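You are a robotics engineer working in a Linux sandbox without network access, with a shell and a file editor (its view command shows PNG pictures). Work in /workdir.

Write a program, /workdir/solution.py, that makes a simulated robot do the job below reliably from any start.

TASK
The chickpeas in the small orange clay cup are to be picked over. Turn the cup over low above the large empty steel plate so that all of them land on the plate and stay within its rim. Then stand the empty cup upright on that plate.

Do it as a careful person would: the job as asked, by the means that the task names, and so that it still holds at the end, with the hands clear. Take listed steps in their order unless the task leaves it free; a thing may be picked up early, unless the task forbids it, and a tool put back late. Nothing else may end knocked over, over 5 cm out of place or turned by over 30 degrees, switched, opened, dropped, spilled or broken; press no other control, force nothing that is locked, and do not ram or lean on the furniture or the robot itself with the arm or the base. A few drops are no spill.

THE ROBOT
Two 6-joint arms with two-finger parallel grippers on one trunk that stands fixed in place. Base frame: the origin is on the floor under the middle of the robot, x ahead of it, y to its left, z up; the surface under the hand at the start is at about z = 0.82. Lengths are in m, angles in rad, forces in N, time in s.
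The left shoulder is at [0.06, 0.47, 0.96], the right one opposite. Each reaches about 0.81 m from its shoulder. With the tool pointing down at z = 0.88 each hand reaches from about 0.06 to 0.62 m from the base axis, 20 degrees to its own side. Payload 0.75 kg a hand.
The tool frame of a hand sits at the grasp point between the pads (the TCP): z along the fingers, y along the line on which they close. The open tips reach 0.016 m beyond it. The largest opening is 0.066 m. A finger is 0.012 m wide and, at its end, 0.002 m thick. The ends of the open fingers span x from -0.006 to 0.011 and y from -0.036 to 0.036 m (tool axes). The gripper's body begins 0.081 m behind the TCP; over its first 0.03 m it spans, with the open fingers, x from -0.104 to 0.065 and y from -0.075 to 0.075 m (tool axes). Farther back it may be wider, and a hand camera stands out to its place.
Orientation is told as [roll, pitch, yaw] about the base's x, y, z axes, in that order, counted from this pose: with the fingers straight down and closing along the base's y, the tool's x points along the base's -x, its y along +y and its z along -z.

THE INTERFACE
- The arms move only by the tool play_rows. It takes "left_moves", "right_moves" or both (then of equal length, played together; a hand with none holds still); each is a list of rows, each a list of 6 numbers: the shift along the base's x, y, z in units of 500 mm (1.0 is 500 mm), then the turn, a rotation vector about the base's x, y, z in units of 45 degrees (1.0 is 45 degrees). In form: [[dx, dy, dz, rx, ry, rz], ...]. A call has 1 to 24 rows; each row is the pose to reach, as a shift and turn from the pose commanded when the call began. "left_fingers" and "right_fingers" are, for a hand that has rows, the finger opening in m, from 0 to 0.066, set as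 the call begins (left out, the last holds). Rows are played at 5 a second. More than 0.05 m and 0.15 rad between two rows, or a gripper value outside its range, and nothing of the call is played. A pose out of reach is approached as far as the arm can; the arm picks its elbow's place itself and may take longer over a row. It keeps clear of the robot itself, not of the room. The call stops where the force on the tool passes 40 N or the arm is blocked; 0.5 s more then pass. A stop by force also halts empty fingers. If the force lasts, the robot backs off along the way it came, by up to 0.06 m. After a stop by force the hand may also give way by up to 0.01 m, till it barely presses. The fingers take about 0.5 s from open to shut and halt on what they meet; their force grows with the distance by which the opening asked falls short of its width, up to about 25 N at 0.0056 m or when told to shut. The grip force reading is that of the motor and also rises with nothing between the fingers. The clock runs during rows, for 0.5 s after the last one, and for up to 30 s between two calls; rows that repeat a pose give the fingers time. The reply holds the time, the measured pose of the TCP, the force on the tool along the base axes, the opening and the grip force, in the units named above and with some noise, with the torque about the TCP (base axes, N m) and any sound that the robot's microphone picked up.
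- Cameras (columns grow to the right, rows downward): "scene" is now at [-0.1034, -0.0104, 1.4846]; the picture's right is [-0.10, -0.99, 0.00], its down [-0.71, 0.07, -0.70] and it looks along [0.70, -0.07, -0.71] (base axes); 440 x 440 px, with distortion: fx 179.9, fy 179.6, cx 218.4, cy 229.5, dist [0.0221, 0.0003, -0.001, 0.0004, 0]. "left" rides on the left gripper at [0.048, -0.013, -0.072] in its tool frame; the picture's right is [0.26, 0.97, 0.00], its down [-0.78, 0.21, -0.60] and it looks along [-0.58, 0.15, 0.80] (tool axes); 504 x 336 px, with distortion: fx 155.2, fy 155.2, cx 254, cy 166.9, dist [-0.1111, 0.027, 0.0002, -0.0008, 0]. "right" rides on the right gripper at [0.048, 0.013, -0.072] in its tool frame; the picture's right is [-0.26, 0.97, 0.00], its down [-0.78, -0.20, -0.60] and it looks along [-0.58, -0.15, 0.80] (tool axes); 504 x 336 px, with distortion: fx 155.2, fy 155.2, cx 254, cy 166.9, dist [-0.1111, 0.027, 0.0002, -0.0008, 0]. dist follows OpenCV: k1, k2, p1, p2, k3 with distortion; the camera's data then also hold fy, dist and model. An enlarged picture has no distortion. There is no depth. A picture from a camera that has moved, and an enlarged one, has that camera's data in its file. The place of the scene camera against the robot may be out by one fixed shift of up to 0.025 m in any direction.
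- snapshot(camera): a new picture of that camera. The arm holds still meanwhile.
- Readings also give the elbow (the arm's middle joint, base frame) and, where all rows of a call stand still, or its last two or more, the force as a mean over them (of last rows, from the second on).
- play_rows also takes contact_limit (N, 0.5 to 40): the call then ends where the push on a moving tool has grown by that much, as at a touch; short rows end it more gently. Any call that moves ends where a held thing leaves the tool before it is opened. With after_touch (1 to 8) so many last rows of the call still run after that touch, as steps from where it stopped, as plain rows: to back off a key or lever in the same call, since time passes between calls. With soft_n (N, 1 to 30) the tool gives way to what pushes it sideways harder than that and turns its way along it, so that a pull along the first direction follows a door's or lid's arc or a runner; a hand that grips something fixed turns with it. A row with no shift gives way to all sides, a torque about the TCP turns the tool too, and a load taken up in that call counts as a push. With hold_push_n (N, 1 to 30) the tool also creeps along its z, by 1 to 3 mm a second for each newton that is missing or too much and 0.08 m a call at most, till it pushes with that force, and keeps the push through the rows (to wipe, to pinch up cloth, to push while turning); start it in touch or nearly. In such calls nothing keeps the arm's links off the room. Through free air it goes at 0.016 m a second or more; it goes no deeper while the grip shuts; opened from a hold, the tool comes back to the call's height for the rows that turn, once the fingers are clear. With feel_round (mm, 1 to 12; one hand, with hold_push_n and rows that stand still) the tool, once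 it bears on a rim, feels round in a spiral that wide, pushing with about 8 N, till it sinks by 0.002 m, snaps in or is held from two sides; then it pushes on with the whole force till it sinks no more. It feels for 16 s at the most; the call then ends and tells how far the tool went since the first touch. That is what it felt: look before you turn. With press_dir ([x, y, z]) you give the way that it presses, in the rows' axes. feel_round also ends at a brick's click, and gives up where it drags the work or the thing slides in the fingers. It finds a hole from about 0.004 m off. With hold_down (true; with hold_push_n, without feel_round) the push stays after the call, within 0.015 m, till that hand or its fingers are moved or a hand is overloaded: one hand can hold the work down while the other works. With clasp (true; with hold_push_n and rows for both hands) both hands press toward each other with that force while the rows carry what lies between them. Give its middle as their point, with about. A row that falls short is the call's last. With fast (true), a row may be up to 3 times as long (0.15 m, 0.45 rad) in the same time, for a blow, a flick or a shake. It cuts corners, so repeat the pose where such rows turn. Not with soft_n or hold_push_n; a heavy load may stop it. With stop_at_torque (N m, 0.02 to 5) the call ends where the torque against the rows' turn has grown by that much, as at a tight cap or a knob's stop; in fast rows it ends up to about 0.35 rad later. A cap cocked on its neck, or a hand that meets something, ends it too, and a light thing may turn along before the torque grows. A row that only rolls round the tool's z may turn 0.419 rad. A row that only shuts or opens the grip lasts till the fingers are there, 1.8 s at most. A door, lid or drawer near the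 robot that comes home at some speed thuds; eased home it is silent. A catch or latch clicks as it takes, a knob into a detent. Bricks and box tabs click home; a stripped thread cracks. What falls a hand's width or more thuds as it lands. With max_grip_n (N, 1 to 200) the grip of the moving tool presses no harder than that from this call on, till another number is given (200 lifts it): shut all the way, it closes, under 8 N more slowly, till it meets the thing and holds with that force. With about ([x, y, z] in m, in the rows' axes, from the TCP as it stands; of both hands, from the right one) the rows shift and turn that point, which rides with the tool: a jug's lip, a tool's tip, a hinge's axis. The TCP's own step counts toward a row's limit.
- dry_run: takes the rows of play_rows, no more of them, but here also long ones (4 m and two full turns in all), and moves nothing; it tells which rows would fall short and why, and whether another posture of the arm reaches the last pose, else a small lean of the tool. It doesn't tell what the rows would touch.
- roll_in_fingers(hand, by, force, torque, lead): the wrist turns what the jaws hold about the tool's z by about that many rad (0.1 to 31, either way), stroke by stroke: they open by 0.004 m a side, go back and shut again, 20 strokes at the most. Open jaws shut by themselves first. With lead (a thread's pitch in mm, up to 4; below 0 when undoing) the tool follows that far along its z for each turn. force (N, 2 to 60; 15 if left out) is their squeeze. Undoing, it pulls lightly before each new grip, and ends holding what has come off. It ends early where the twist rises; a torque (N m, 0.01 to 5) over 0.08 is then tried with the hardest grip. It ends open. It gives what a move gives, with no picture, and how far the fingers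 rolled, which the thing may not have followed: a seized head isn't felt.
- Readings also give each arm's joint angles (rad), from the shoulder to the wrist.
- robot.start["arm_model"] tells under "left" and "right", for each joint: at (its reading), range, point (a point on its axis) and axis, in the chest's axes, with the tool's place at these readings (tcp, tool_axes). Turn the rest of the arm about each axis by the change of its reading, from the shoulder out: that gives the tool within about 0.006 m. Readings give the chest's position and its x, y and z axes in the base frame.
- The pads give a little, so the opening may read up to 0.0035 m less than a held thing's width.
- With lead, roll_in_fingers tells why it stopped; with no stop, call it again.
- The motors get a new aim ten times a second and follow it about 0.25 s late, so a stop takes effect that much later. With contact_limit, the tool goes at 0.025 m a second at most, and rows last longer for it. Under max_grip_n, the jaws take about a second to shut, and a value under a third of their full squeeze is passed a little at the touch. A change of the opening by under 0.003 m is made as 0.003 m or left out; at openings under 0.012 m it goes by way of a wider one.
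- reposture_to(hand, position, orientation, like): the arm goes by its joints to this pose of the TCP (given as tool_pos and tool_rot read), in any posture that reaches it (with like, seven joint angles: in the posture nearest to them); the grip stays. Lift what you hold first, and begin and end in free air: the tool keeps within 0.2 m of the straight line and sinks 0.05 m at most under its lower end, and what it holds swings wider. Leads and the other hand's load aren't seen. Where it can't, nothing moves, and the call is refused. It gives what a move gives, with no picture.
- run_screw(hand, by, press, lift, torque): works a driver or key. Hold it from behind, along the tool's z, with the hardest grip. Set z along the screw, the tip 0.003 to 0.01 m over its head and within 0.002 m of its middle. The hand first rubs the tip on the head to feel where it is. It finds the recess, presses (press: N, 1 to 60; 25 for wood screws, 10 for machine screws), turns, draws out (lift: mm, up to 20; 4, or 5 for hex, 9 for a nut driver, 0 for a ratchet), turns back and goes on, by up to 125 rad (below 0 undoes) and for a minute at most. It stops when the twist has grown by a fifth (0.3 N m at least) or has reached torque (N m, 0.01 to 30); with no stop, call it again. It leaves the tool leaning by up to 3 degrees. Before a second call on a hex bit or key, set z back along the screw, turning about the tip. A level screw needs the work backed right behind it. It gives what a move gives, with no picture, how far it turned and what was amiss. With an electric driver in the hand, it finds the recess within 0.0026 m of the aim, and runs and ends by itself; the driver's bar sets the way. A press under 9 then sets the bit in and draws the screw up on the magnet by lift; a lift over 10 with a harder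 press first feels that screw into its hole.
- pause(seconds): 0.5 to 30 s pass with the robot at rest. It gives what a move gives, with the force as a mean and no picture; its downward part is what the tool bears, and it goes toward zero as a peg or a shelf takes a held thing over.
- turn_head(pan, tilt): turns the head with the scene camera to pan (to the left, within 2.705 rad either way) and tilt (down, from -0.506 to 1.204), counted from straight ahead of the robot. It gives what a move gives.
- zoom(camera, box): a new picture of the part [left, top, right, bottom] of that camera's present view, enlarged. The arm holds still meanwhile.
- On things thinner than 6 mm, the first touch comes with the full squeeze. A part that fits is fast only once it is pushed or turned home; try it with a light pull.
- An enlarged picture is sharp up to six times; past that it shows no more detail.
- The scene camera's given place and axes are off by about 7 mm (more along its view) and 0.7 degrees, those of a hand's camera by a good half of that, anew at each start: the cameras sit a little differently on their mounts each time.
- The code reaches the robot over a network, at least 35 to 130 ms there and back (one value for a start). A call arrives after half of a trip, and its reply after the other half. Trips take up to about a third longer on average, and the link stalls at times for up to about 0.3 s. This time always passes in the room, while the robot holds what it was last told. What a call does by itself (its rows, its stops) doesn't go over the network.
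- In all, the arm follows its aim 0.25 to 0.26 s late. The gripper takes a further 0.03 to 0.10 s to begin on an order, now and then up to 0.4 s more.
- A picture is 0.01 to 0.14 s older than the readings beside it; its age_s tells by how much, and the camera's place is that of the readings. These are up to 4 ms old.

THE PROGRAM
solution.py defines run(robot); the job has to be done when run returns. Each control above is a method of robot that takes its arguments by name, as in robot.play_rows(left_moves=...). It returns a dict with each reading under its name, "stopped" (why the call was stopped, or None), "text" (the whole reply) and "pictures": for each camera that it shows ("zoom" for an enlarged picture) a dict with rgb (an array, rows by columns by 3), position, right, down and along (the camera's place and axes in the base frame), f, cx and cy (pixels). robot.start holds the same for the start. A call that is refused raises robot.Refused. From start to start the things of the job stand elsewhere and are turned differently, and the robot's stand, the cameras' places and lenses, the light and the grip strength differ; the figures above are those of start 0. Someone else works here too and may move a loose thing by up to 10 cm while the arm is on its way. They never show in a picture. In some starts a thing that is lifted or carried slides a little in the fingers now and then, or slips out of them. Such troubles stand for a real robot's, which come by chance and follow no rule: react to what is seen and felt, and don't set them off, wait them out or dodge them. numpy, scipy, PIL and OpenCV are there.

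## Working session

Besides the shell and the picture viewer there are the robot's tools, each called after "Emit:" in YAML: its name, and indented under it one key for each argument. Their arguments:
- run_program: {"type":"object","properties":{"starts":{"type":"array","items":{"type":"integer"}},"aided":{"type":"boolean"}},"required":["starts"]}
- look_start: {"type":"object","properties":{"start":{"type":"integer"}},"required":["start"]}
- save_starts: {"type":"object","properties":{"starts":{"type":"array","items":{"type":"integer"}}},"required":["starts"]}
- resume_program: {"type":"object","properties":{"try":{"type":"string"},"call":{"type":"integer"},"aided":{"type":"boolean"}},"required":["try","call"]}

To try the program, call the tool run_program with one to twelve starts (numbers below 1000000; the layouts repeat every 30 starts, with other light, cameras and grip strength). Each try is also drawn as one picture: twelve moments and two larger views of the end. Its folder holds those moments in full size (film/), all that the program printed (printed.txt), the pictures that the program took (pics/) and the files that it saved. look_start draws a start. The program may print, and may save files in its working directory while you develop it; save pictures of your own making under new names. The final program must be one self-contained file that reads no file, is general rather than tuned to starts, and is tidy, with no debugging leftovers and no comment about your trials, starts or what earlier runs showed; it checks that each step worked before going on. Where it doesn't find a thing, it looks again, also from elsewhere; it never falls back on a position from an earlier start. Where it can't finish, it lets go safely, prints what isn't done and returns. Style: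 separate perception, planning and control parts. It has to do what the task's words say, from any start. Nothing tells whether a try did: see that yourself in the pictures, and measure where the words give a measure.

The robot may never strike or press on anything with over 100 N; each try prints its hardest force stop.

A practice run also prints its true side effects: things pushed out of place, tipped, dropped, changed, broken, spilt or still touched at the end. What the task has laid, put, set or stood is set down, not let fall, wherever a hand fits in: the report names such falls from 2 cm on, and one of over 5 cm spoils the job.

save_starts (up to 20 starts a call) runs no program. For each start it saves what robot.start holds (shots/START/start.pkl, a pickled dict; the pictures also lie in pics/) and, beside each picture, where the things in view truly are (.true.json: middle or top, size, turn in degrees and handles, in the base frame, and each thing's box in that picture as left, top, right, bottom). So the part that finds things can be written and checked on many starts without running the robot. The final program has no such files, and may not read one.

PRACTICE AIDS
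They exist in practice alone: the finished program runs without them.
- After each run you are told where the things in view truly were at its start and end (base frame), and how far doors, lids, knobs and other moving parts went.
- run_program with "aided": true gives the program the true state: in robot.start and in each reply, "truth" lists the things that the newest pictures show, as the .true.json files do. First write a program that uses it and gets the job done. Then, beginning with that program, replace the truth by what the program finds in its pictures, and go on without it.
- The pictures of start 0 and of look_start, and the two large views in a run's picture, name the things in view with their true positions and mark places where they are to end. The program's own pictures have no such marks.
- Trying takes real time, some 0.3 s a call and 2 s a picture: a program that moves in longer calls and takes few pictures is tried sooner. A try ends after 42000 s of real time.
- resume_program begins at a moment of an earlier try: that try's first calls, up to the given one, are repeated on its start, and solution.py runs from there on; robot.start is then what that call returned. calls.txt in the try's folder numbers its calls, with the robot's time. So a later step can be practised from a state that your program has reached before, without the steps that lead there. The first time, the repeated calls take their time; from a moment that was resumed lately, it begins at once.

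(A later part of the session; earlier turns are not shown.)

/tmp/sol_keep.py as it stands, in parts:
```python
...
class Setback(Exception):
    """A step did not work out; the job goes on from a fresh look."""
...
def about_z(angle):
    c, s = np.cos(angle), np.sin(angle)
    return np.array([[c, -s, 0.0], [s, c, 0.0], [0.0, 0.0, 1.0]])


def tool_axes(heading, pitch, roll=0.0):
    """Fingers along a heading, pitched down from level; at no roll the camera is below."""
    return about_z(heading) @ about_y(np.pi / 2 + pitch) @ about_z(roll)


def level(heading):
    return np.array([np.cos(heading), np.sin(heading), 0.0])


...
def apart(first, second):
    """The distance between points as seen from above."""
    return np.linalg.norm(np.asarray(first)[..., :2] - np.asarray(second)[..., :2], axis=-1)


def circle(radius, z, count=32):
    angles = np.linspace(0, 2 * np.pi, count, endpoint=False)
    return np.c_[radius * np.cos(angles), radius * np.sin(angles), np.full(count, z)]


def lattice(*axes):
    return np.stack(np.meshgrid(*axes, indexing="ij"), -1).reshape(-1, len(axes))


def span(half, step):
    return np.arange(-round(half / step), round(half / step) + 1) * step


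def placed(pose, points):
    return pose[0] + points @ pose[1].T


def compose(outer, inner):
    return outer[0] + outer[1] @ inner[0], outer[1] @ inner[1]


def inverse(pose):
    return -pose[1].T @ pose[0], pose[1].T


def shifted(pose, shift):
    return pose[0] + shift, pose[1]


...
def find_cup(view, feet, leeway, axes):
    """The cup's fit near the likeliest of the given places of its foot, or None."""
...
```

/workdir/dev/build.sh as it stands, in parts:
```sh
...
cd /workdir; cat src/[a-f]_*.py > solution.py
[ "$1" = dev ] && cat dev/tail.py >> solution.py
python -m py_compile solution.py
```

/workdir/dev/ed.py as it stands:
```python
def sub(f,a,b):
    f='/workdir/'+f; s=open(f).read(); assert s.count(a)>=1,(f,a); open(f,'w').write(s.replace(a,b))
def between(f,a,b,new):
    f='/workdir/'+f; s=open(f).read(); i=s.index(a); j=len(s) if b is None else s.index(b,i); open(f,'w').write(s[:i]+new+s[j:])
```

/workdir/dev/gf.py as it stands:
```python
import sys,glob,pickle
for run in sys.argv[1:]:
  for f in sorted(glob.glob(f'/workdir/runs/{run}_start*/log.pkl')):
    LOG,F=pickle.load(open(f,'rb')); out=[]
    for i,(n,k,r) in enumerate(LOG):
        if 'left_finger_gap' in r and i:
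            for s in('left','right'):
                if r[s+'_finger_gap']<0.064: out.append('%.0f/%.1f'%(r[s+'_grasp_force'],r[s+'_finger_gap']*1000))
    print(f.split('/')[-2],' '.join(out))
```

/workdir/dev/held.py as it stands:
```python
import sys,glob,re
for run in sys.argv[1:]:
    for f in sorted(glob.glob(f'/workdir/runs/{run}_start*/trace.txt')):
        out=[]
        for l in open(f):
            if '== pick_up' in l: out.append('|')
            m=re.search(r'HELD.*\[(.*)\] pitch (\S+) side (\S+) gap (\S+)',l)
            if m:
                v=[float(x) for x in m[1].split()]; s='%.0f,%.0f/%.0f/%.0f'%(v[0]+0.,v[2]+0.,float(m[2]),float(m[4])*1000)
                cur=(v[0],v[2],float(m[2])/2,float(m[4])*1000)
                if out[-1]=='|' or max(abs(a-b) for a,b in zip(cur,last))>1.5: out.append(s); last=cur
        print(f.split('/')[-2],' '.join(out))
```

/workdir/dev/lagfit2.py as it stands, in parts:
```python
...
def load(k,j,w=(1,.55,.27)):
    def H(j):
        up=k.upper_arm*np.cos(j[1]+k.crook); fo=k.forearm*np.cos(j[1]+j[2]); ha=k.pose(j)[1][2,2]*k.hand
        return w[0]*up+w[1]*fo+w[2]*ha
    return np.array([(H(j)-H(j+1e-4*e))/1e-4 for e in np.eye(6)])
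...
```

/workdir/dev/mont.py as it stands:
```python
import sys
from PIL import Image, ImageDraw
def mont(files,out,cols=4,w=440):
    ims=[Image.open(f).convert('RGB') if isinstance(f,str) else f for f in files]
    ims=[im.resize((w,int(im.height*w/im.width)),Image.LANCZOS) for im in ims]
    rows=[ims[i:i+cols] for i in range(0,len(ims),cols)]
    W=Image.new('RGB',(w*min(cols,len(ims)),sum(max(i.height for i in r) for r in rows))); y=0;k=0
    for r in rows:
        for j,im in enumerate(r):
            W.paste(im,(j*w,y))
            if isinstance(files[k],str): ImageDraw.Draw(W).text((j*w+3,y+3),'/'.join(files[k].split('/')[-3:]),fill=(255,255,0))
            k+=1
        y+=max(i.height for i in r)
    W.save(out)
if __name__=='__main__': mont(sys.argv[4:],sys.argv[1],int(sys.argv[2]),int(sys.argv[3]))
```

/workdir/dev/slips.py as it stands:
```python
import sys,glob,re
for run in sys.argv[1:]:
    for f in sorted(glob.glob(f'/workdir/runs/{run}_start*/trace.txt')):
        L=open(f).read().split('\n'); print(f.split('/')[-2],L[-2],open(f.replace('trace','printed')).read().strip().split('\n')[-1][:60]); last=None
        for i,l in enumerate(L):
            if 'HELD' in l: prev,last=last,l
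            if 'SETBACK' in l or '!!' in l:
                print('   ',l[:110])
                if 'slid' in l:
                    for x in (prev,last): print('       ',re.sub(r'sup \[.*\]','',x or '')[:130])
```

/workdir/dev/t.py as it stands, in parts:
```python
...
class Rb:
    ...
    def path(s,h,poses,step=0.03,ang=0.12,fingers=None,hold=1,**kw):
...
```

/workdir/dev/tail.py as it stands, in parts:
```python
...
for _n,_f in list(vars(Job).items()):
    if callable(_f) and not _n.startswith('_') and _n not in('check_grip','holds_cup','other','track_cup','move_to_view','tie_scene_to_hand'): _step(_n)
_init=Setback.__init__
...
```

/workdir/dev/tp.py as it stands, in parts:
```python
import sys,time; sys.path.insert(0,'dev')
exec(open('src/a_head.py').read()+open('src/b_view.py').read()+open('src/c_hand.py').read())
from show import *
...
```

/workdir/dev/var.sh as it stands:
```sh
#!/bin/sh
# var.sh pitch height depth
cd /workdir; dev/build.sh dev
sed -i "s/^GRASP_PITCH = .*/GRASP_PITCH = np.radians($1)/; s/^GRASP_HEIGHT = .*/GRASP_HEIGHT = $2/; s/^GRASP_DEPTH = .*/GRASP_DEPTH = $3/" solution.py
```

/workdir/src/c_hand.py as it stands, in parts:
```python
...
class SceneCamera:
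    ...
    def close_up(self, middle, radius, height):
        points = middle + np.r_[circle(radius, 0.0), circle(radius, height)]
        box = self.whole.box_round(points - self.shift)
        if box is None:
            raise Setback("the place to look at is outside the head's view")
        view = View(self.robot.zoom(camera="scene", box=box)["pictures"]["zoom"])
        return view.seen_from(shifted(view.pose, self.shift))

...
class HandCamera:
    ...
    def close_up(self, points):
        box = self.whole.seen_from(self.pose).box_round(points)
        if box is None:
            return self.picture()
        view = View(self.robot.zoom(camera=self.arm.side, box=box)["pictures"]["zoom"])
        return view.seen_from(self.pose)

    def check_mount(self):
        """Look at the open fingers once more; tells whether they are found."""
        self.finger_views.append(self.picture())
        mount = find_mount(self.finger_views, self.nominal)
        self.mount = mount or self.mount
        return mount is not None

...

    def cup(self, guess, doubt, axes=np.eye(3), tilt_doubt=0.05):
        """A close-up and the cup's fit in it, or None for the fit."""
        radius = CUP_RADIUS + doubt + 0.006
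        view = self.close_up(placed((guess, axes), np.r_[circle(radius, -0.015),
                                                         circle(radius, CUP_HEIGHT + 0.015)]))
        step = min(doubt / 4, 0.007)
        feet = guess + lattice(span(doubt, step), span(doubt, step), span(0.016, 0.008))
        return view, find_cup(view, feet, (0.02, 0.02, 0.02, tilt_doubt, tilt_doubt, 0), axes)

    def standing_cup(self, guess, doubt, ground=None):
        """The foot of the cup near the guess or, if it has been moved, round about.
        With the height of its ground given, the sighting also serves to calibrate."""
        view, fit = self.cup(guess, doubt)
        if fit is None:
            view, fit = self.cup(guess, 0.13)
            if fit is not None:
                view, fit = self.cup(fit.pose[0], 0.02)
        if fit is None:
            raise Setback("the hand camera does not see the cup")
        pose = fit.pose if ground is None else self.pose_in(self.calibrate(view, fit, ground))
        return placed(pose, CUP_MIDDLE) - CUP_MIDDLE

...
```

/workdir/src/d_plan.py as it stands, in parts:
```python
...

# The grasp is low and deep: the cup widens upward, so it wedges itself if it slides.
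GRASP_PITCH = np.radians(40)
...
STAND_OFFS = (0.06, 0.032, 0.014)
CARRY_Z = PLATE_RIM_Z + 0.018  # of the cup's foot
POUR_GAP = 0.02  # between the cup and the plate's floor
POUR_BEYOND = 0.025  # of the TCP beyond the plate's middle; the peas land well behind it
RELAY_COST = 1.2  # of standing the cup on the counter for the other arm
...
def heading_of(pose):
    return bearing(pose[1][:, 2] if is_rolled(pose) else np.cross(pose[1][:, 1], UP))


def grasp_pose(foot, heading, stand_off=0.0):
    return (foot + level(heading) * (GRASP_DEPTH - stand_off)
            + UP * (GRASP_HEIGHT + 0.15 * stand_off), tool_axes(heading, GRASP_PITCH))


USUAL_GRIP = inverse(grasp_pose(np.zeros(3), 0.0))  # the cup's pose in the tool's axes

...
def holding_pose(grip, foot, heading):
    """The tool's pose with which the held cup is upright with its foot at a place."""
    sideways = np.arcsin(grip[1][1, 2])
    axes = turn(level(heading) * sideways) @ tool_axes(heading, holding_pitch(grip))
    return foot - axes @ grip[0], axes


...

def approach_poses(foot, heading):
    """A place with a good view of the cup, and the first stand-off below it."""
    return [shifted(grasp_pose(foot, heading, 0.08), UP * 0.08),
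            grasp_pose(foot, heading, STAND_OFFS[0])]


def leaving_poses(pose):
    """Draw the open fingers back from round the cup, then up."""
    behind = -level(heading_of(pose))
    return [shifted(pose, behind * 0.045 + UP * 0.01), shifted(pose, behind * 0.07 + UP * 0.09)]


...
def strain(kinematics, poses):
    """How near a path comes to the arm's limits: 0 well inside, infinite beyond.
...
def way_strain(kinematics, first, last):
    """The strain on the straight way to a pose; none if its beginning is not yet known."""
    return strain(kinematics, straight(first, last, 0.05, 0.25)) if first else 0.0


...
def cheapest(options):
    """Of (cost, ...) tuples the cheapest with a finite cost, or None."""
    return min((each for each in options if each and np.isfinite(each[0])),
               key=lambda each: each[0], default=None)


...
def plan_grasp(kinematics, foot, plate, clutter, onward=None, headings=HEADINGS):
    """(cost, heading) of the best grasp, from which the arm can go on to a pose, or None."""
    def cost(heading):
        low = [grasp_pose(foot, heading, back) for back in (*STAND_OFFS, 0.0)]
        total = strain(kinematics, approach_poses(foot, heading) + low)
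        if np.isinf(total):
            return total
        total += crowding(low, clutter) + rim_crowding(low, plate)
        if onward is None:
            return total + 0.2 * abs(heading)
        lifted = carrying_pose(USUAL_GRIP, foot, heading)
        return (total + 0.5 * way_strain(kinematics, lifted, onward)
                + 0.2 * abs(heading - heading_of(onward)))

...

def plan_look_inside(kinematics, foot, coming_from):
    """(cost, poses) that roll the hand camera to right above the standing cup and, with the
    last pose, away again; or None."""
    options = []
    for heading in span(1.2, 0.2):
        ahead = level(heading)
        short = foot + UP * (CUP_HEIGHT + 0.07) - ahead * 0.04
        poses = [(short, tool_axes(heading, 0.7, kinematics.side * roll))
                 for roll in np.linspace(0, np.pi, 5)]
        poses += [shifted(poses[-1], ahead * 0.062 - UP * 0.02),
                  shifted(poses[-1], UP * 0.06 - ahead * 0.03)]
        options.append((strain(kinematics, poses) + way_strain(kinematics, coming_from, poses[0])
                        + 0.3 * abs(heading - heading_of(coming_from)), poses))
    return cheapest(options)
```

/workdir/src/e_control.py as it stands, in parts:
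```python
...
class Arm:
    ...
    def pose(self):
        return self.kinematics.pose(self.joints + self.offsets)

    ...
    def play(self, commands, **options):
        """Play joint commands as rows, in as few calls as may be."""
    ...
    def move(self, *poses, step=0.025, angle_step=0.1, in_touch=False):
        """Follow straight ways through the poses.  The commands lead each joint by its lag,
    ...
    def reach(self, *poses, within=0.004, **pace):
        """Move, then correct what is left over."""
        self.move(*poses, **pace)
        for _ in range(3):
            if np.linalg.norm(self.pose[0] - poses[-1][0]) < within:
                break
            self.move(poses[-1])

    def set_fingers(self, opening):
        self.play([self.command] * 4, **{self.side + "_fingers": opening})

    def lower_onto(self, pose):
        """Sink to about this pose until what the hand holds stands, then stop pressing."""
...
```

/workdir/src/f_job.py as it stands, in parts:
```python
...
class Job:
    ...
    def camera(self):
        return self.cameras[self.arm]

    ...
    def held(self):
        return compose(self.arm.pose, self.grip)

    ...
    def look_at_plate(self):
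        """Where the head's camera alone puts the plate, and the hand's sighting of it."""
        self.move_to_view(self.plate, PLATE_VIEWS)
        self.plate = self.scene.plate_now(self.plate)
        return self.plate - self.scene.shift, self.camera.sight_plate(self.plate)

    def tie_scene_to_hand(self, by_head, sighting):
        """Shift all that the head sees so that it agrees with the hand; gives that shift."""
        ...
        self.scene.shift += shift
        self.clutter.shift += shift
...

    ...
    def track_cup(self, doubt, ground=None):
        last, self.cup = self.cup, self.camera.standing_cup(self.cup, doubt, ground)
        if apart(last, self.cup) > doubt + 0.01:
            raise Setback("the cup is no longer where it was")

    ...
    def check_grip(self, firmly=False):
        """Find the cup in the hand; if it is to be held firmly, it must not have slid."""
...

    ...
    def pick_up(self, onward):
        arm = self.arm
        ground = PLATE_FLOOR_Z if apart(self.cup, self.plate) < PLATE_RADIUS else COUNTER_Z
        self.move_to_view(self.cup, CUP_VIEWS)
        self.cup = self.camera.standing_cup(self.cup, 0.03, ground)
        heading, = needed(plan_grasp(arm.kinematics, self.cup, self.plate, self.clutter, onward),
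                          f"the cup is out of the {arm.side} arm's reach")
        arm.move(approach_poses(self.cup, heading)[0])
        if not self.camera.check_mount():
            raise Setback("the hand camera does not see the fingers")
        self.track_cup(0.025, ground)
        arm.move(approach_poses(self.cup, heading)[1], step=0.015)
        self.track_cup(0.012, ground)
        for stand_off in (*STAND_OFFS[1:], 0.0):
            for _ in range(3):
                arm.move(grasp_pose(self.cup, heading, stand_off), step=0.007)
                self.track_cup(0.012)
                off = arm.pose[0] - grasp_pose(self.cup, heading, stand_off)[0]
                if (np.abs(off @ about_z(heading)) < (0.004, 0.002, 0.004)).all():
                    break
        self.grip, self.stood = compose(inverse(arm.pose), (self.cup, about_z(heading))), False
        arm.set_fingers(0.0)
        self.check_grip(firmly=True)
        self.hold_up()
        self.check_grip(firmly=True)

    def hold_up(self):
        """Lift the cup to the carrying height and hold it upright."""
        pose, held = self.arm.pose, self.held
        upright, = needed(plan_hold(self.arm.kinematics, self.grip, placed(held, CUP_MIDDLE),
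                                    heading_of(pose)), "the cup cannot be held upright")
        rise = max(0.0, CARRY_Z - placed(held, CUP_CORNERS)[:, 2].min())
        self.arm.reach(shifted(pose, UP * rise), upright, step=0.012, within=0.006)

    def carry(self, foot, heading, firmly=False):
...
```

View /workdir/pics/a.png

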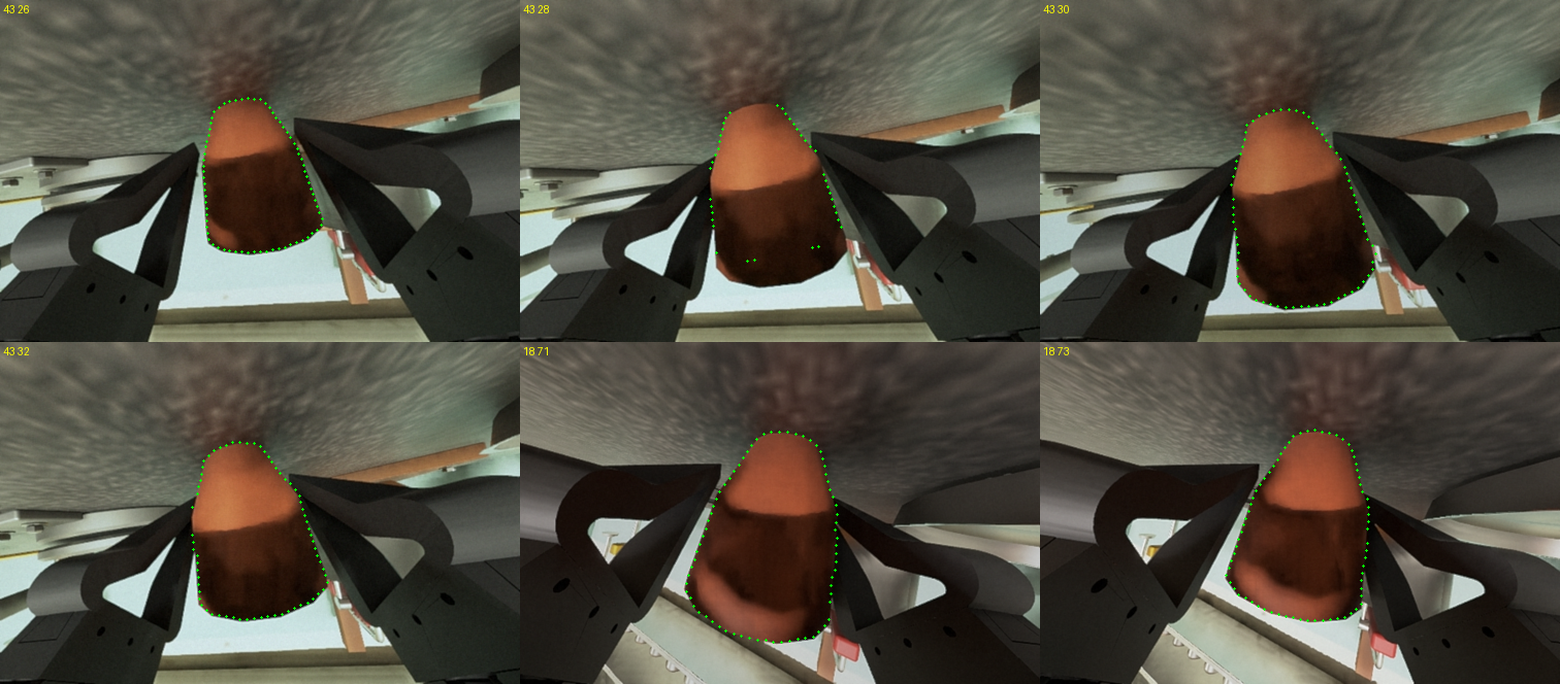

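```bash
cd /workdir && cat > /tmp/e.py <<'EOF'
import sys; sys.path.insert(0,'dev')
from ed import *
between('src/c_hand.py','    def cup(self, guess','    def standing_cup','''    def cup(self, guess, doubt, tilt_doubt=0.05):
        """A close-up and the upright cup's best fit in it, or None for the fit."""
        radius = CUP_RADIUS + doubt + 0.006
        view = self.close_up(guess + np.r_[circle(radius, -0.015),
                                           circle(radius, CUP_HEIGHT + 0.015)])
        step = min(doubt / 4, 0.007)
        round_about = guess + lattice(span(doubt, step), span(doubt, step), span(0.016, 0.008))
        fits = [find_cup(view, feet, (0.02, 0.02, 0.02, tilt_doubt, tilt_doubt, 0), np.eye(3))
                for feet in (guess[None], round_about)]
        return view, max(filter(None, fits), key=lambda fit: fit.support, default=None)

''')
between('src/d_plan.py','# The grasp is low','CARRY_Z','''# The pads bear on the cup's upper part, which widens upward and wedges itself if it slides.
GRASP_PITCH = np.radians(40)
GRASP_HEIGHT = 0.03  # of the TCP over the cup's foot
GRASP_DEPTH = 0.009  # of the TCP beyond the cup's axis
GRIP_FORCE = 12.0  # N
# The stages of the way to the grasp, as (distance short of it, rise)
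DESCENT = ((0.08, 0.088), (0.075, 0.064), (0.07, 0.042), (0.065, 0.022), (0.06, 0.009))
ADVANCE = ((0.032, 0.005), (0.014, 0.002), (0.0, 0.0))
''')
between('src/d_plan.py','def grasp_pose','USUAL_GRIP =','''def grasp_pose(foot, heading, short=0.0, rise=0.0):
    return (foot + level(heading) * (GRASP_DEPTH - short) + UP * (GRASP_HEIGHT + rise),
            tool_axes(heading, GRASP_PITCH))


''')
between('src/d_plan.py','def approach_poses','def leaving_poses','')
sub('src/d_plan.py','''        low = [grasp_pose(foot, heading, back) for back in (*STAND_OFFS, 0.0)]
        total = strain(kinematics, approach_poses(foot, heading) + low)
''','''        high, *low = [grasp_pose(foot, heading, *stage)
                      for stage in (DESCENT[0], DESCENT[-1], *ADVANCE)]
        total = strain(kinematics, [high, *low])
''')
between('src/d_plan.py','def plan_look_inside',None,'''def plan_look_inside(kinematics, foot, coming_from):
    """(cost, poses) that roll the hand camera to above the standing cup and, with the
    last pose, away again; or None."""
    options = []
    for heading, beyond in lattice(span(1.2, 0.2), [0.022, 0.008, -0.006]):
        ahead, above = level(heading), foot + UP * (CUP_HEIGHT + 0.07)
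        poses = [(above - ahead * 0.04, tool_axes(heading, 0.7, kinematics.side * roll))
                 for roll in np.linspace(0, np.pi, 5)]
        poses += [(above + shift, poses[-1][1])
                  for shift in (ahead * beyond - UP * 0.02, UP * 0.06 - ahead * 0.07)]
        cost = strain(kinematics, poses) + way_strain(kinematics, coming_from, poses[0])
        options.append((cost + 0.3 * abs(heading - heading_of(coming_from)) + 40 * (0.022 - beyond),
                        poses))
    return cheapest(options)


''')
sub('src/e_control.py','''        self.play([self.command] * 4, **{self.side + "_fingers": opening})
''','''        self.play([self.command] * 6, max_grip_n=GRIP_FORCE, **{self.side + "_fingers": opening})
''')
sub('src/f_job.py','if apart(last, self.cup) > doubt + 0.01:','if apart(last, self.cup) > doubt:')
between('src/f_job.py','''        arm.move(approach_poses(self.cup, heading)[0])''','    def hold_up','''        self.descend_to_cup(heading, ground)
        self.advance_round_cup(heading)
        self.grip, self.stood = compose(inverse(arm.pose), (self.cup, about_z(heading))), False
        arm.set_fingers(0.0)
        self.check_grip(firmly=True)
        self.hold_up()
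        self.check_grip(firmly=True)

    def descend_to_cup(self, heading, ground):
        """Come down in front of the cup, keeping it in sight."""
        self.arm.move(grasp_pose(self.cup, heading, *DESCENT[0]))
        if not self.camera.check_mount():
            raise Setback("the hand camera does not see the fingers")
        self.track_cup(0.025, ground)
        for stage in DESCENT[1:]:
            self.arm.move(grasp_pose(self.cup, heading, *stage), step=0.013)
            self.track_cup(0.012, ground)

    def advance_round_cup(self, heading):
        """Bring the open fingers to both sides of the cup; they have little room."""
        for stage in ADVANCE:
            for _ in range(3):
                self.arm.move(grasp_pose(self.cup, heading, *stage), step=0.007)
                self.track_cup(0.012)
                off = self.arm.pose[0] - grasp_pose(self.cup, heading, *stage)[0]
                if (np.abs(off @ about_z(heading)) < (0.003, 0.002, 0.003)).all():
                    break

''')
sub('dev/tail.py',"not in('check_grip',","not in('check_grip','leans_over',")
EOF
python /tmp/e.py; dev/build.sh dev; grep -n "STAND_OFFS\|approach_poses" solution.py
```

```text
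(no output)
```

Emit:
run_program:
  starts: [72,12,31,18,34,43]

```text
start 72: the program ran to its end; ended at 49 s after 49 calls; force stops 0; side effects: clay cup tipped; picture: runs/030_start72/film.png
truly, at the start (base frame, m): clay cup middle [0.466, -0.072, 0.855], turned -42.0 degrees; thali plate middle [0.484, 0.164, 0.833], turned 178.0 degrees
truly, at the end (base frame, m): clay cup middle [0.467, -0.062, 0.848], turned -89.0 degrees; thali plate middle [0.484, 0.164, 0.833], turned 178.0 degrees; dough ball middle [0.5, -0.54, 0.839]; thali plate middle [0.5, -0.57, 0.833], turned -180.0 degrees; dough ball middle [0.5, -0.6, 0.839]; puri press lid middle [0.601, -0.29, 0.857], turned to -0.0 degrees (shut 0.0, open 105.0)
truly, parts that move: puri press lid turns from 0 (shut) to 105 (open) degrees: -0 at the start, -0 to -0 on the way, -0 at the end; hand mill crank turns from 0 (shut) to 360 (open) degrees: -0 at the start, -0 to -0 on the way, -0 at the end; churn paddle turns from 0 (shut) to 360 (open) degrees: -0 at the start, -0 to -0 on the way, -0 at the end; churn head slides from 0 (shut) to 140 (open) mm: -0 at the start, -0 to -0 on the way, -0 at the end; churn crank turns from 0 (shut) to 360 (open) degrees: -0 at the start, -0 to -0 on the way, -0 at the end; masala drawer slides from 0 (shut) to 336 (open) mm: 0 at the start, 0 to 0 on the way, 0 at the end; utensil drawer slides from 0 (shut) to 336 (open) mm: 0 at the start, 0 to 0 on the way, 0 at the end
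Setback: the left arm stopped: stopped in row 6 (left hand): the held thing left the tool; the commanded pose is now the measured one
Setback: the cup is not to be seen between the fingers
Setback: the cup is not to be seen between the fingers
Setback: the cup is not to be seen between the fingers
Setback: the cup is not to be seen between the fingers
Setback: the cup is not to be seen between the fingers
Setback: the cup is not to be seen between the fingers
Setback: the cup is not to be seen between the fingers
Setback: the cup is not to be seen between the fingers
Setback: the cup is not to be seen between the fingers
Setback: the cup is not to be seen between the fingers
Setback: the fingers do not hold the cup
Not done: pouring all the chickpeas onto the plate, standing the empty cup on the plate.

start 12: the program ran to its end; ended at 125 s after 103 calls; force stops 0; side effects: none; picture: runs/030_start12/film.png
truly, at the start (base frame, m): clay cup middle [0.466, -0.072, 0.855], turned -42.0 degrees; thali plate middle [0.484, 0.164, 0.833], turned 178.0 degrees; hand mill crank middle [0.69, 0.316, 0.898], turned to -0.0 degrees (shut 0.0, open 360.0); puri press lid middle [0.601, -0.29, 0.857], turned to -0.0 degrees (shut 0.0, open 105.0)
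truly, at the end (base frame, m): clay cup middle [0.523, 0.134, 0.859], turned -2.0 degrees; thali plate middle [0.484, 0.165, 0.833], turned 178.0 degrees; dough ball middle [0.5, -0.54, 0.839]; thali plate middle [0.5, -0.57, 0.833], turned 180.0 degrees; dough ball middle [0.5, -0.6, 0.839]; puri press lid middle [0.601, -0.29, 0.857], turned to -0.0 degrees (shut 0.0, open 105.0)
truly, parts that move: hand mill crank turns from 0 (shut) to 360 (open) degrees: -0 at the start, -0 to -0 on the way, -0 at the end; puri press lid turns from 0 (shut) to 105 (open) degrees: -0 at the start, -0 to -0 on the way, -0 at the end; churn paddle turns from 0 (shut) to 360 (open) degrees: -0 at the start, -0 to -0 on the way, -0 at the end; churn head slides from 0 (shut) to 140 (open) mm: -0 at the start, -0 to -0 on the way, -0 at the end; masala drawer slides from 0 (shut) to 336 (open) mm: 0 at the start, 0 to 0 on the way, 0 at the end; churn crank turns from 0 (shut) to 360 (open) degrees: -0 at the start, -0 to -0 on the way, -0 at the end; utensil drawer slides from 0 (shut) to 336 (open) mm: 0 at the start, 0 to 0 on the way, 0 at the end
Done.

start 31: the program ran to its end; ended at 130 s after 99 calls; force stops 0; side effects: none; picture: runs/030_start31/film.png
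truly, at the start (base frame, m): clay cup middle [0.446, -0.247, 0.855], turned 70.0 degrees; thali plate middle [0.439, 0.072, 0.833], turned 84.0 degrees; puri press lid middle [0.551, -0.34, 0.857], turned to -0.0 degrees (shut 0.0, open 105.0)
truly, at the end (base frame, m): clay cup middle [0.477, 0.041, 0.859], turned 134.0 degrees; thali plate middle [0.439, 0.072, 0.833], turned 84.0 degrees; dough ball middle [0.45, -0.59, 0.839]; thali plate middle [0.45, -0.62, 0.833], turned -180.0 degrees; dough ball middle [0.45, -0.65, 0.839]; puri press lid middle [0.551, -0.34, 0.857], turned to -0.0 degrees (shut 0.0, open 105.0)
truly, parts that move: puri press lid turns from 0 (shut) to 105 (open) degrees: -0 at the start, -0 to -0 on the way, -0 at the end; churn crank turns from 0 (shut) to 360 (open) degrees: -0 at the start, -0 to -0 on the way, -0 at the end; churn paddle turns from 0 (shut) to 360 (open) degrees: -0 at the start, -0 to -0 on the way, -0 at the end; churn head slides from 0 (shut) to 140 (open) mm: -0 at the start, -0 to -0 on the way, -0 at the end; utensil drawer slides from 0 (shut) to 336 (open) mm: 0 at the start, 0 to 0 on the way, 0 at the end; hand mill crank turns from 0 (shut) to 360 (open) degrees: -0 at the start, -0 to -0 on the way, -0 at the end; masala drawer slides from 0 (shut) to 336 (open) mm: 0 at the start, 0 to 0 on the way, 0 at the end
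Done.

start 18: the program ran to its end; ended at 178 s after 148 calls; force stops 0; side effects: none; picture: runs/030_start18/film.png
truly, at the start (base frame, m): clay cup middle [0.487, -0.163, 0.855], turned 65.0 degrees; thali plate middle [0.491, 0.123, 0.833], turned 172.0 degrees; puri press lid middle [0.601, -0.29, 0.857], turned to -0.0 degrees (shut 0.0, open 105.0)
truly, at the end (base frame, m): clay cup middle [0.539, 0.122, 0.859], turned 133.0 degrees; thali plate middle [0.491, 0.123, 0.833], turned 172.0 degrees; dough ball middle [0.5, -0.54, 0.839]; thali plate middle [0.5, -0.57, 0.833], turned 180.0 degrees; dough ball middle [0.5, -0.6, 0.839]; puri press lid middle [0.601, -0.29, 0.857], turned to -0.0 degrees (shut 0.0, open 105.0)
truly, parts that move: puri press lid turns from 0 (shut) to 105 (open) degrees: -0 at the start, -0 to -0 on the way, -0 at the end; utensil drawer slides from 0 (shut) to 336 (open) mm: 0 at the start, 0 to 0 on the way, 0 at the end; churn crank turns from 0 (shut) to 360 (open) degrees: -0 at the start, -0 to -0 on the way, -0 at the end; churn paddle turns from 0 (shut) to 360 (open) degrees: -0 at the start, -0 to -0 on the way, -0 at the end; churn head slides from 0 (shut) to 140 (open) mm: -0 at the start, -0 to -0 on the way, -0 at the end; hand mill crank turns from 0 (shut) to 360 (open) degrees: -0 at the start, -0 to -0 on the way, -0 at the end; masala drawer slides from 0 (shut) to 336 (open) mm: 0 at the start, 0 to 0 on the way, 0 at the end
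Done.

start 34: the program ran to its end; ended at 125 s after 99 calls; force stops 0; side effects: none; picture: runs/030_start34/film.png
truly, at the start (base frame, m): clay cup middle [0.416, -0.165, 0.855], turned 160.0 degrees; thali plate middle [0.414, 0.073, 0.833], turned 77.0 degrees; puri press lid middle [0.551, -0.39, 0.857], turned to -0.0 degrees (shut 0.0, open 105.0); hand mill crank middle [0.64, 0.216, 0.898], turned to -0.0 degrees (shut 0.0, open 360.0)
truly, at the end (base frame, m): clay cup middle [0.452, 0.031, 0.859], turned 179.0 degrees; thali plate middle [0.414, 0.073, 0.833], turned 77.0 degrees; dough ball middle [0.45, -0.64, 0.839]; puri press lid middle [0.551, -0.39, 0.857], turned to -0.0 degrees (shut 0.0, open 105.0); thali plate middle [0.45, -0.67, 0.833], turned 180.0 degrees; dough ball middle [0.45, -0.7, 0.839]
truly, parts that move: puri press lid turns from 0 (shut) to 105 (open) degrees: -0 at the start, -0 to -0 on the way, -0 at the end; hand mill crank turns from 0 (shut) to 360 (open) degrees: -0 at the start, -0 to -0 on the way, -0 at the end; churn paddle turns from 0 (shut) to 360 (open) degrees: -0 at the start, -0 to -0 on the way, -0 at the end; churn crank turns from 0 (shut) to 360 (open) degrees: -0 at the start, -0 to -0 on the way, -0 at the end; churn head slides from 0 (shut) to 140 (open) mm: -0 at the start, -0 to -0 on the way, -0 at the end; utensil drawer slides from 0 (shut) to 336 (open) mm: 0 at the start, 0 to 0 on the way, 0 at the end; masala drawer slides from 0 (shut) to 336 (open) mm: 0 at the start, 0 to 0 on the way, 0 at the end
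Done.

start 43: the program ran to its end; ended at 124 s after 101 calls; force stops 0; side effects: none; picture: runs/030_start43/film.png
truly, at the start (base frame, m): clay cup middle [0.474, -0.218, 0.855], turned 143.0 degrees; thali plate middle [0.413, 0.023, 0.833], turned -3.0 degrees; puri press lid middle [0.551, -0.39, 0.857], turned to -0.0 degrees (shut 0.0, open 105.0); hand mill crank middle [0.64, 0.216, 0.898], turned to -0.0 degrees (shut 0.0, open 360.0)
truly, at the end (base frame, m): clay cup middle [0.462, 0.012, 0.859], turned 164.0 degrees; thali plate middle [0.413, 0.023, 0.833], turned -3.0 degrees; dough ball middle [0.45, -0.64, 0.839]; puri press lid middle [0.551, -0.39, 0.857], turned to -0.0 degrees (shut 0.0, open 105.0); thali plate middle [0.45, -0.67, 0.833], turned 180.0 degrees; dough ball middle [0.45, -0.7, 0.839]
truly, parts that move: puri press lid turns from 0 (shut) to 105 (open) degrees: -0 at the start, -0 to -0 on the way, -0 at the end; hand mill crank turns from 0 (shut) to 360 (open) degrees: -0 at the start, -0 to -0 on the way, -0 at the end; churn paddle turns from 0 (shut) to 360 (open) degrees: -0 at the start, -0 to -0 on the way, -0 at the end; churn crank turns from 0 (shut) to 360 (open) degrees: -0 at the start, -0 to -0 on the way, -0 at the end; churn head slides from 0 (shut) to 140 (open) mm: -0 at the start, -0 to -0 on the way, -0 at the end; utensil drawer slides from 0 (shut) to 336 (open) mm: 0 at the start, 0 to 0 on the way, 0 at the end; masala drawer slides from 0 (shut) to 336 (open) mm: 0 at the start, 0 to 0 on the way, 0 at the end
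Done.
```

```bash
cd /workdir && python dev/slips.py 030; python dev/held.py 030; python dev/gf.py 030
```

```text
030_start12 [103] end t=122.8 Done.
030_start18 [148] end t=175.5 Done.
030_start31 [99] end t=127.5 Done.
030_start34 [99] end t=123.2 Done.
030_start43 [101] end t=121.7 Done.
030_start72 [49] end t=49.3 Not done: pouring all the chickpeas onto the plate, standing
    [37]    !! play_rows stopped in row 6 (left hand): the held thing left the tool; the commanded pose is now the
    [37] SETBACK the left arm stopped: stopped in row 6 (left hand): the held thing left the tool; the commanded p
    [38] SETBACK the cup is not to be seen between the fingers
    [39] SETBACK the cup is not to be seen between the fingers
    [40] SETBACK the cup is not to be seen between the fingers
    [41] SETBACK the cup is not to be seen between the fingers
    [42] SETBACK the cup is not to be seen between the fingers
    [43] SETBACK the cup is not to be seen between the fingers
    [44] SETBACK the cup is not to be seen between the fingers
    [45] SETBACK the cup is not to be seen between the fingers
    [46] SETBACK the cup is not to be seen between the fingers
    [47] SETBACK the cup is not to be seen between the fingers
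    [48] SETBACK the fingers do not hold the cup
030_start12 | -2,0/42/53 -2,0/45/53 -2,2/47/52 -3,10/52/50 -4,12/54/50
030_start18 | -2,0/44/56 | -2,-0/42/56 -2,1/44/55
030_start31 | -2,2/44/54 -0,9/43/51
030_start34 | -2,-1/41/53 -2,4/46/52
030_start43 | -2,1/43/56 -2,2/48/54 -1,3/47/52
030_start72 | -1,1/42/53
030_start12 12/53.2 12/53.2 12/53.2 11/52.9 11/52.9 12/52.9 11/52.9 11/52.4 10/52.4 10/52.4 11/52.4 10/51.3 10/51.3 11/50.5 11/50.5 11/50.5 11/50.5 12/49.7 12/49.7 11/49.7 12/49.7 12/50.0 12/49.7
030_start18 10/56.2 11/56.2 10/56.2 11/56.2 11/55.8 10/55.4 11/56.2 10/56.2 11/56.2 10/56.2 11/56.2 10/56.2 10/56.2 10/55.8 10/55.8 10/55.8 10/55.8 10/55.8 10/55.8 10/55.8 10/55.8 10/55.8 10/55.8 10/54.7 10/54.7 10/54.7 10/54.7 10/54.7 11/54.7
030_start31 10/53.5 11/53.5 10/52.6 11/52.7 11/52.7 11/52.7 10/52.6 11/52.6 11/52.6 10/52.6 11/52.6 10/52.6 10/51.3 11/51.3 10/51.3 10/51.3 10/51.3 11/51.3 11/51.3 10/51.3 10/51.3
030_start34 11/53.0 12/53.0 12/52.8 12/52.8 12/52.8 12/52.8 11/52.8 11/52.8 11/52.8 11/52.8 12/51.8 12/51.8 12/51.8 12/51.8 12/51.8 12/51.8 11/51.7 11/51.7 12/51.7 11/51.7 11/51.7
030_start43 10/55.8 11/55.4 10/55.4 11/55.4 11/55.4 11/55.4 11/55.4 11/55.4 11/54.5 10/54.5 10/54.5 11/53.8 10/53.8 11/53.8 11/53.8 10/53.8 10/53.8 10/52.5 10/52.5 11/52.5 10/52.1 10/52.1
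030_start72 10/52.8 0/40.8 7/0.0 7/0.0
```

```bash
cd /workdir && sed -n '/advance_round/,$p' runs/030_start72/trace.txt | head -22 | cut -c1-170; python dev/lk.py 030 3 520 72:34,36,38; python - <<'EOF'
import pickle
LOG,F=pickle.load(open('/workdir/runs/030_start72/log.pkl','rb'))
print(LOG[37][2]['text'][:700]); print([[round(x,3) for x in r] for r in LOG[37][1]['left_moves']])
EOF
```

```text
[28] == advance_round_cup t=25.2
[29]   move t=27.5 left [464. -45. 856.] err(f,l,z) [0.7 1.8 1.2] ang [-0.1 -0.4  0.6] bend 0.59 str 0.870 gap 0.066 F [-10.3, 18.6, 3.6] lag2 [-8.  -1.1]
[30]     fit ('1.00', array([482.8, -55. , 818.8]), 'tilt 1.8') 0.1s
[30]     fit ('1.00', array([482.8, -55. , 818.8]), 'tilt 1.8') 0.1s
[31]   move t=29.2 left [481. -52. 850.] err(f,l,z) [ 0.5  2.  -0.9] ang [ 0.5  0.  -0.3] bend 0.59 str 0.893 gap 0.066 F [-12.7, 19.7, 3.2] lag2 [-8.5 -1.6]
[32]     fit ('1.00', array([482.7, -54.4, 818.2]), 'tilt 1.8') 0.1s
[32]     fit ('1.00', array([482.7, -54.4, 818.2]), 'tilt 1.8') 0.1s
[33]   move t=30.7 left [491. -59. 849.] err(f,l,z) [-1.1 -1.7  0.4] ang [-0.2  0.2 -0.1] bend 0.60 str 0.910 gap 0.066 F [-13.1, 21.4, 3.8] lag2 [-10.9  -4. ]
[34]     fit ('0.99', array([482.7, -54.7, 819.3]), 'tilt 0.9') 0.1s
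[34]     fit ('0.99', array([482.7, -54.7, 819.3]), 'tilt 0.9') 0.2s
[36]   HELD t=33.9 mid(f,l,up) [-1.2 -0.7  1. ] pitch 41.6 side 0.5 gap 0.0528 sup [0.9, 0.9, 0.71, 0.6, 0.58, 0.92] tilt 2 1.0s
[36] == hold_up t=33.9
[37]    !! play_rows stopped in row 6 (left hand): the held thing left the tool; the commanded pose is now the measured one []
[37] SETBACK the left arm stopped: stopped in row 6 (left hand): the held thing left the tool; the commanded pose is now the measured one
[37] == free_hand t=37.0
[37] == put_down t=37.0
[38] SETBACK the cup is not to be seen between the fingers
[38] == free_hand t=37.0
[38] == put_down t=37.0
[39] SETBACK the cup is not to be seen between the fingers
[39] == free_hand t=37.0
[39] == put_down t=37.0
t: 37.0
left_tool_pos: [0.4823, -0.0591, 0.8811]
left_tool_rot: [-0.09, -0.789, -0.305]
left_wrist_force: [8.1, -12.8, 1.9]
left_moment: [0.21, 0.22, 0.19]
left_finger_gap: 0.0408
left_grasp_force: 0.0
left_joint angles: [1.012, 0.864, 0.0, 1.005, -0.668, 0.684, 1.07]
left_elbow: [0.2009, 0.2439, 1.1089]
right_tool_pos: [0.291, -0.4496, 1.1253]
right_tool_rot: [0.0, -0.101, 0.0]
right_wrist_force: [-1.0, -0.5, -2.0]
right_moment: [0.05, -0.22, 0.03]
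right_finger_gap: 0.066
right_grasp_force: 0.0
right_joint angles: [0.098, -0.461, 0.0, 1.799, -0.01, 1.702, 0.094]
right_elbow: [-0.02, -0.4781, 1.255]
left joints allow a turn about the tool's z of: [4.014, -1.92]
chest position: [-0.0, -0.0001
[[0.007, -0.004, 0.078, -0.046, -0.032, 0.004], [0.005, -0.004, 0.101, -0.047, -0.031, 0.001], [0.004, -0.003, 0.124, -0.048, -0.031, -0.002], [0.003, -0.003, 0.146, -0.048, -0.03, -0.006], [-0.001, -0.0, 0.088, 0.025, 0.029, -0.013], [-0.001, -0.0, 0.088, 0.025, 0.029, -0.013]]
```

View /workdir/pics/a.png

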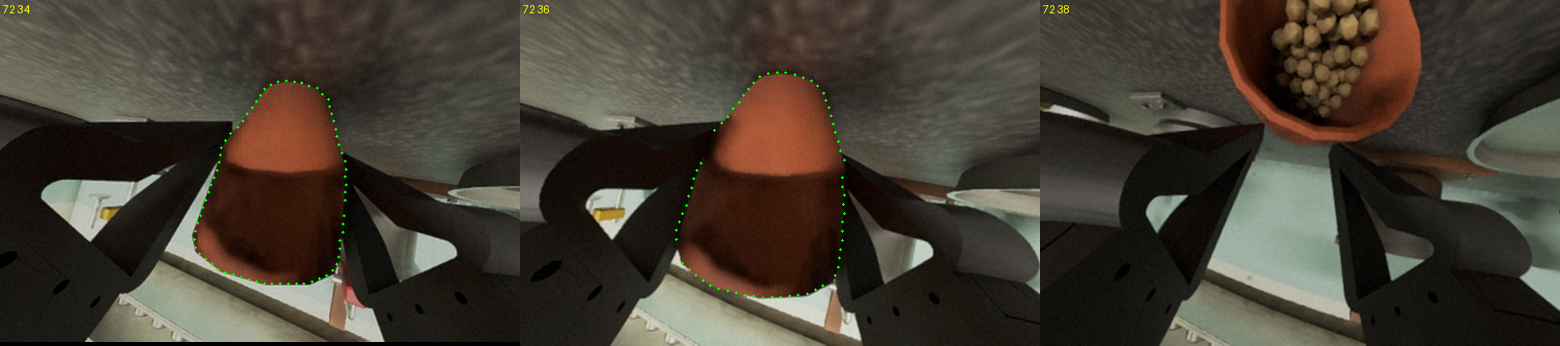

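```bash
cd /workdir
cat > /tmp/e.py <<'EOF'
import sys; sys.path.insert(0,'dev')
from ed import *
sub('src/d_plan.py','GRIP_FORCE = 12.0  # N\n','')
sub('src/e_control.py','[self.command] * 6, max_grip_n=GRIP_FORCE, ','[self.command] * 4, ')
sub('src/f_job.py','''        rise = max(0.0, CARRY_Z - placed(held, CUP_CORNERS)[:, 2].min())
        self.arm.reach(shifted(pose, UP * rise), upright, step=0.012, within=0.006)
''','''        rise = CARRY_Z - placed(held, CUP_CORNERS)[:, 2].min()
        if rise > 0.005 and apart(pose[0], upright[0]) > 0.02:
            self.arm.move(shifted(pose, UP * rise), step=0.012)
        self.arm.reach(upright, step=0.012, within=0.006)
''')
sub('src/d_plan.py','GRASP_HEIGHT = 0.03 ','GRASP_HEIGHT = 0.035 ')
sub('src/d_plan.py','GRASP_DEPTH = 0.009','GRASP_DEPTH = 0.019')
sub('src/d_plan.py','POUR_BEYOND = 0.025','POUR_BEYOND = 0.035')
between('src/d_plan.py','DESCENT =','CARRY_Z','''DESCENT = ((0.09, 0.083), (0.085, 0.06), (0.08, 0.038), (0.075, 0.019), (0.07, 0.002))
ADVANCE = ((0.042, 0.0), (0.02, 0.0), (0.0, 0.0))
''')
EOF
python /tmp/e.py
cat > dev/exp_lift.py <<'EOF'

# ---- experiment: repeated lifts
LIFTS=[0]
def _attempt(self):
    if LIFTS[0]>=10: self.poured=self.stood=self.landed=True; self.survey=lambda: None; return
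    arm=self.arm=min(self.arms,key=lambda a: (plan_grasp(a.kinematics,self.cup,self.plate,self.clutter) or [9])[0]+apart(a.kinematics.shoulder,self.cup)*3)
    by_head, sighting = self.look_at_plate()
    self.cup = self.cup + self.tie_scene_to_hand(by_head, sighting)
    LIFTS[0]+=1
    self.pick_up(None)
    home=self.cup.copy(); heading=heading_of(arm.pose)
    while True:
        arm.reach(holding_pose(self.grip, home + UP * 0.012, heading+0.13), step=0.01)
        arm.lower_onto(holding_pose(self.grip, home, heading+0.13))
        self.cup=self.held[0]; arm.set_fingers(OPEN); self.grip=None
        if LIFTS[0]>=10: return
        say('== pick_up')
        self.track_cup(0.015)
        for _ in range(3):
            arm.move(grasp_pose(self.cup,heading),step=0.007); self.track_cup(0.012)
            if np.linalg.norm(arm.pose[0]-grasp_pose(self.cup,heading)[0])<0.003: break
        self.grip = compose(inverse(arm.pose), (self.cup, about_z(heading))); LIFTS[0]+=1
        arm.set_fingers(0.0); self.check_grip(True); self.hold_up(); self.check_grip(True)
Job.attempt=_attempt
EOF
dev/var.sh 40 0.035 0.019; cat dev/exp_lift.py >> solution.py
```

```text
(no output)
```

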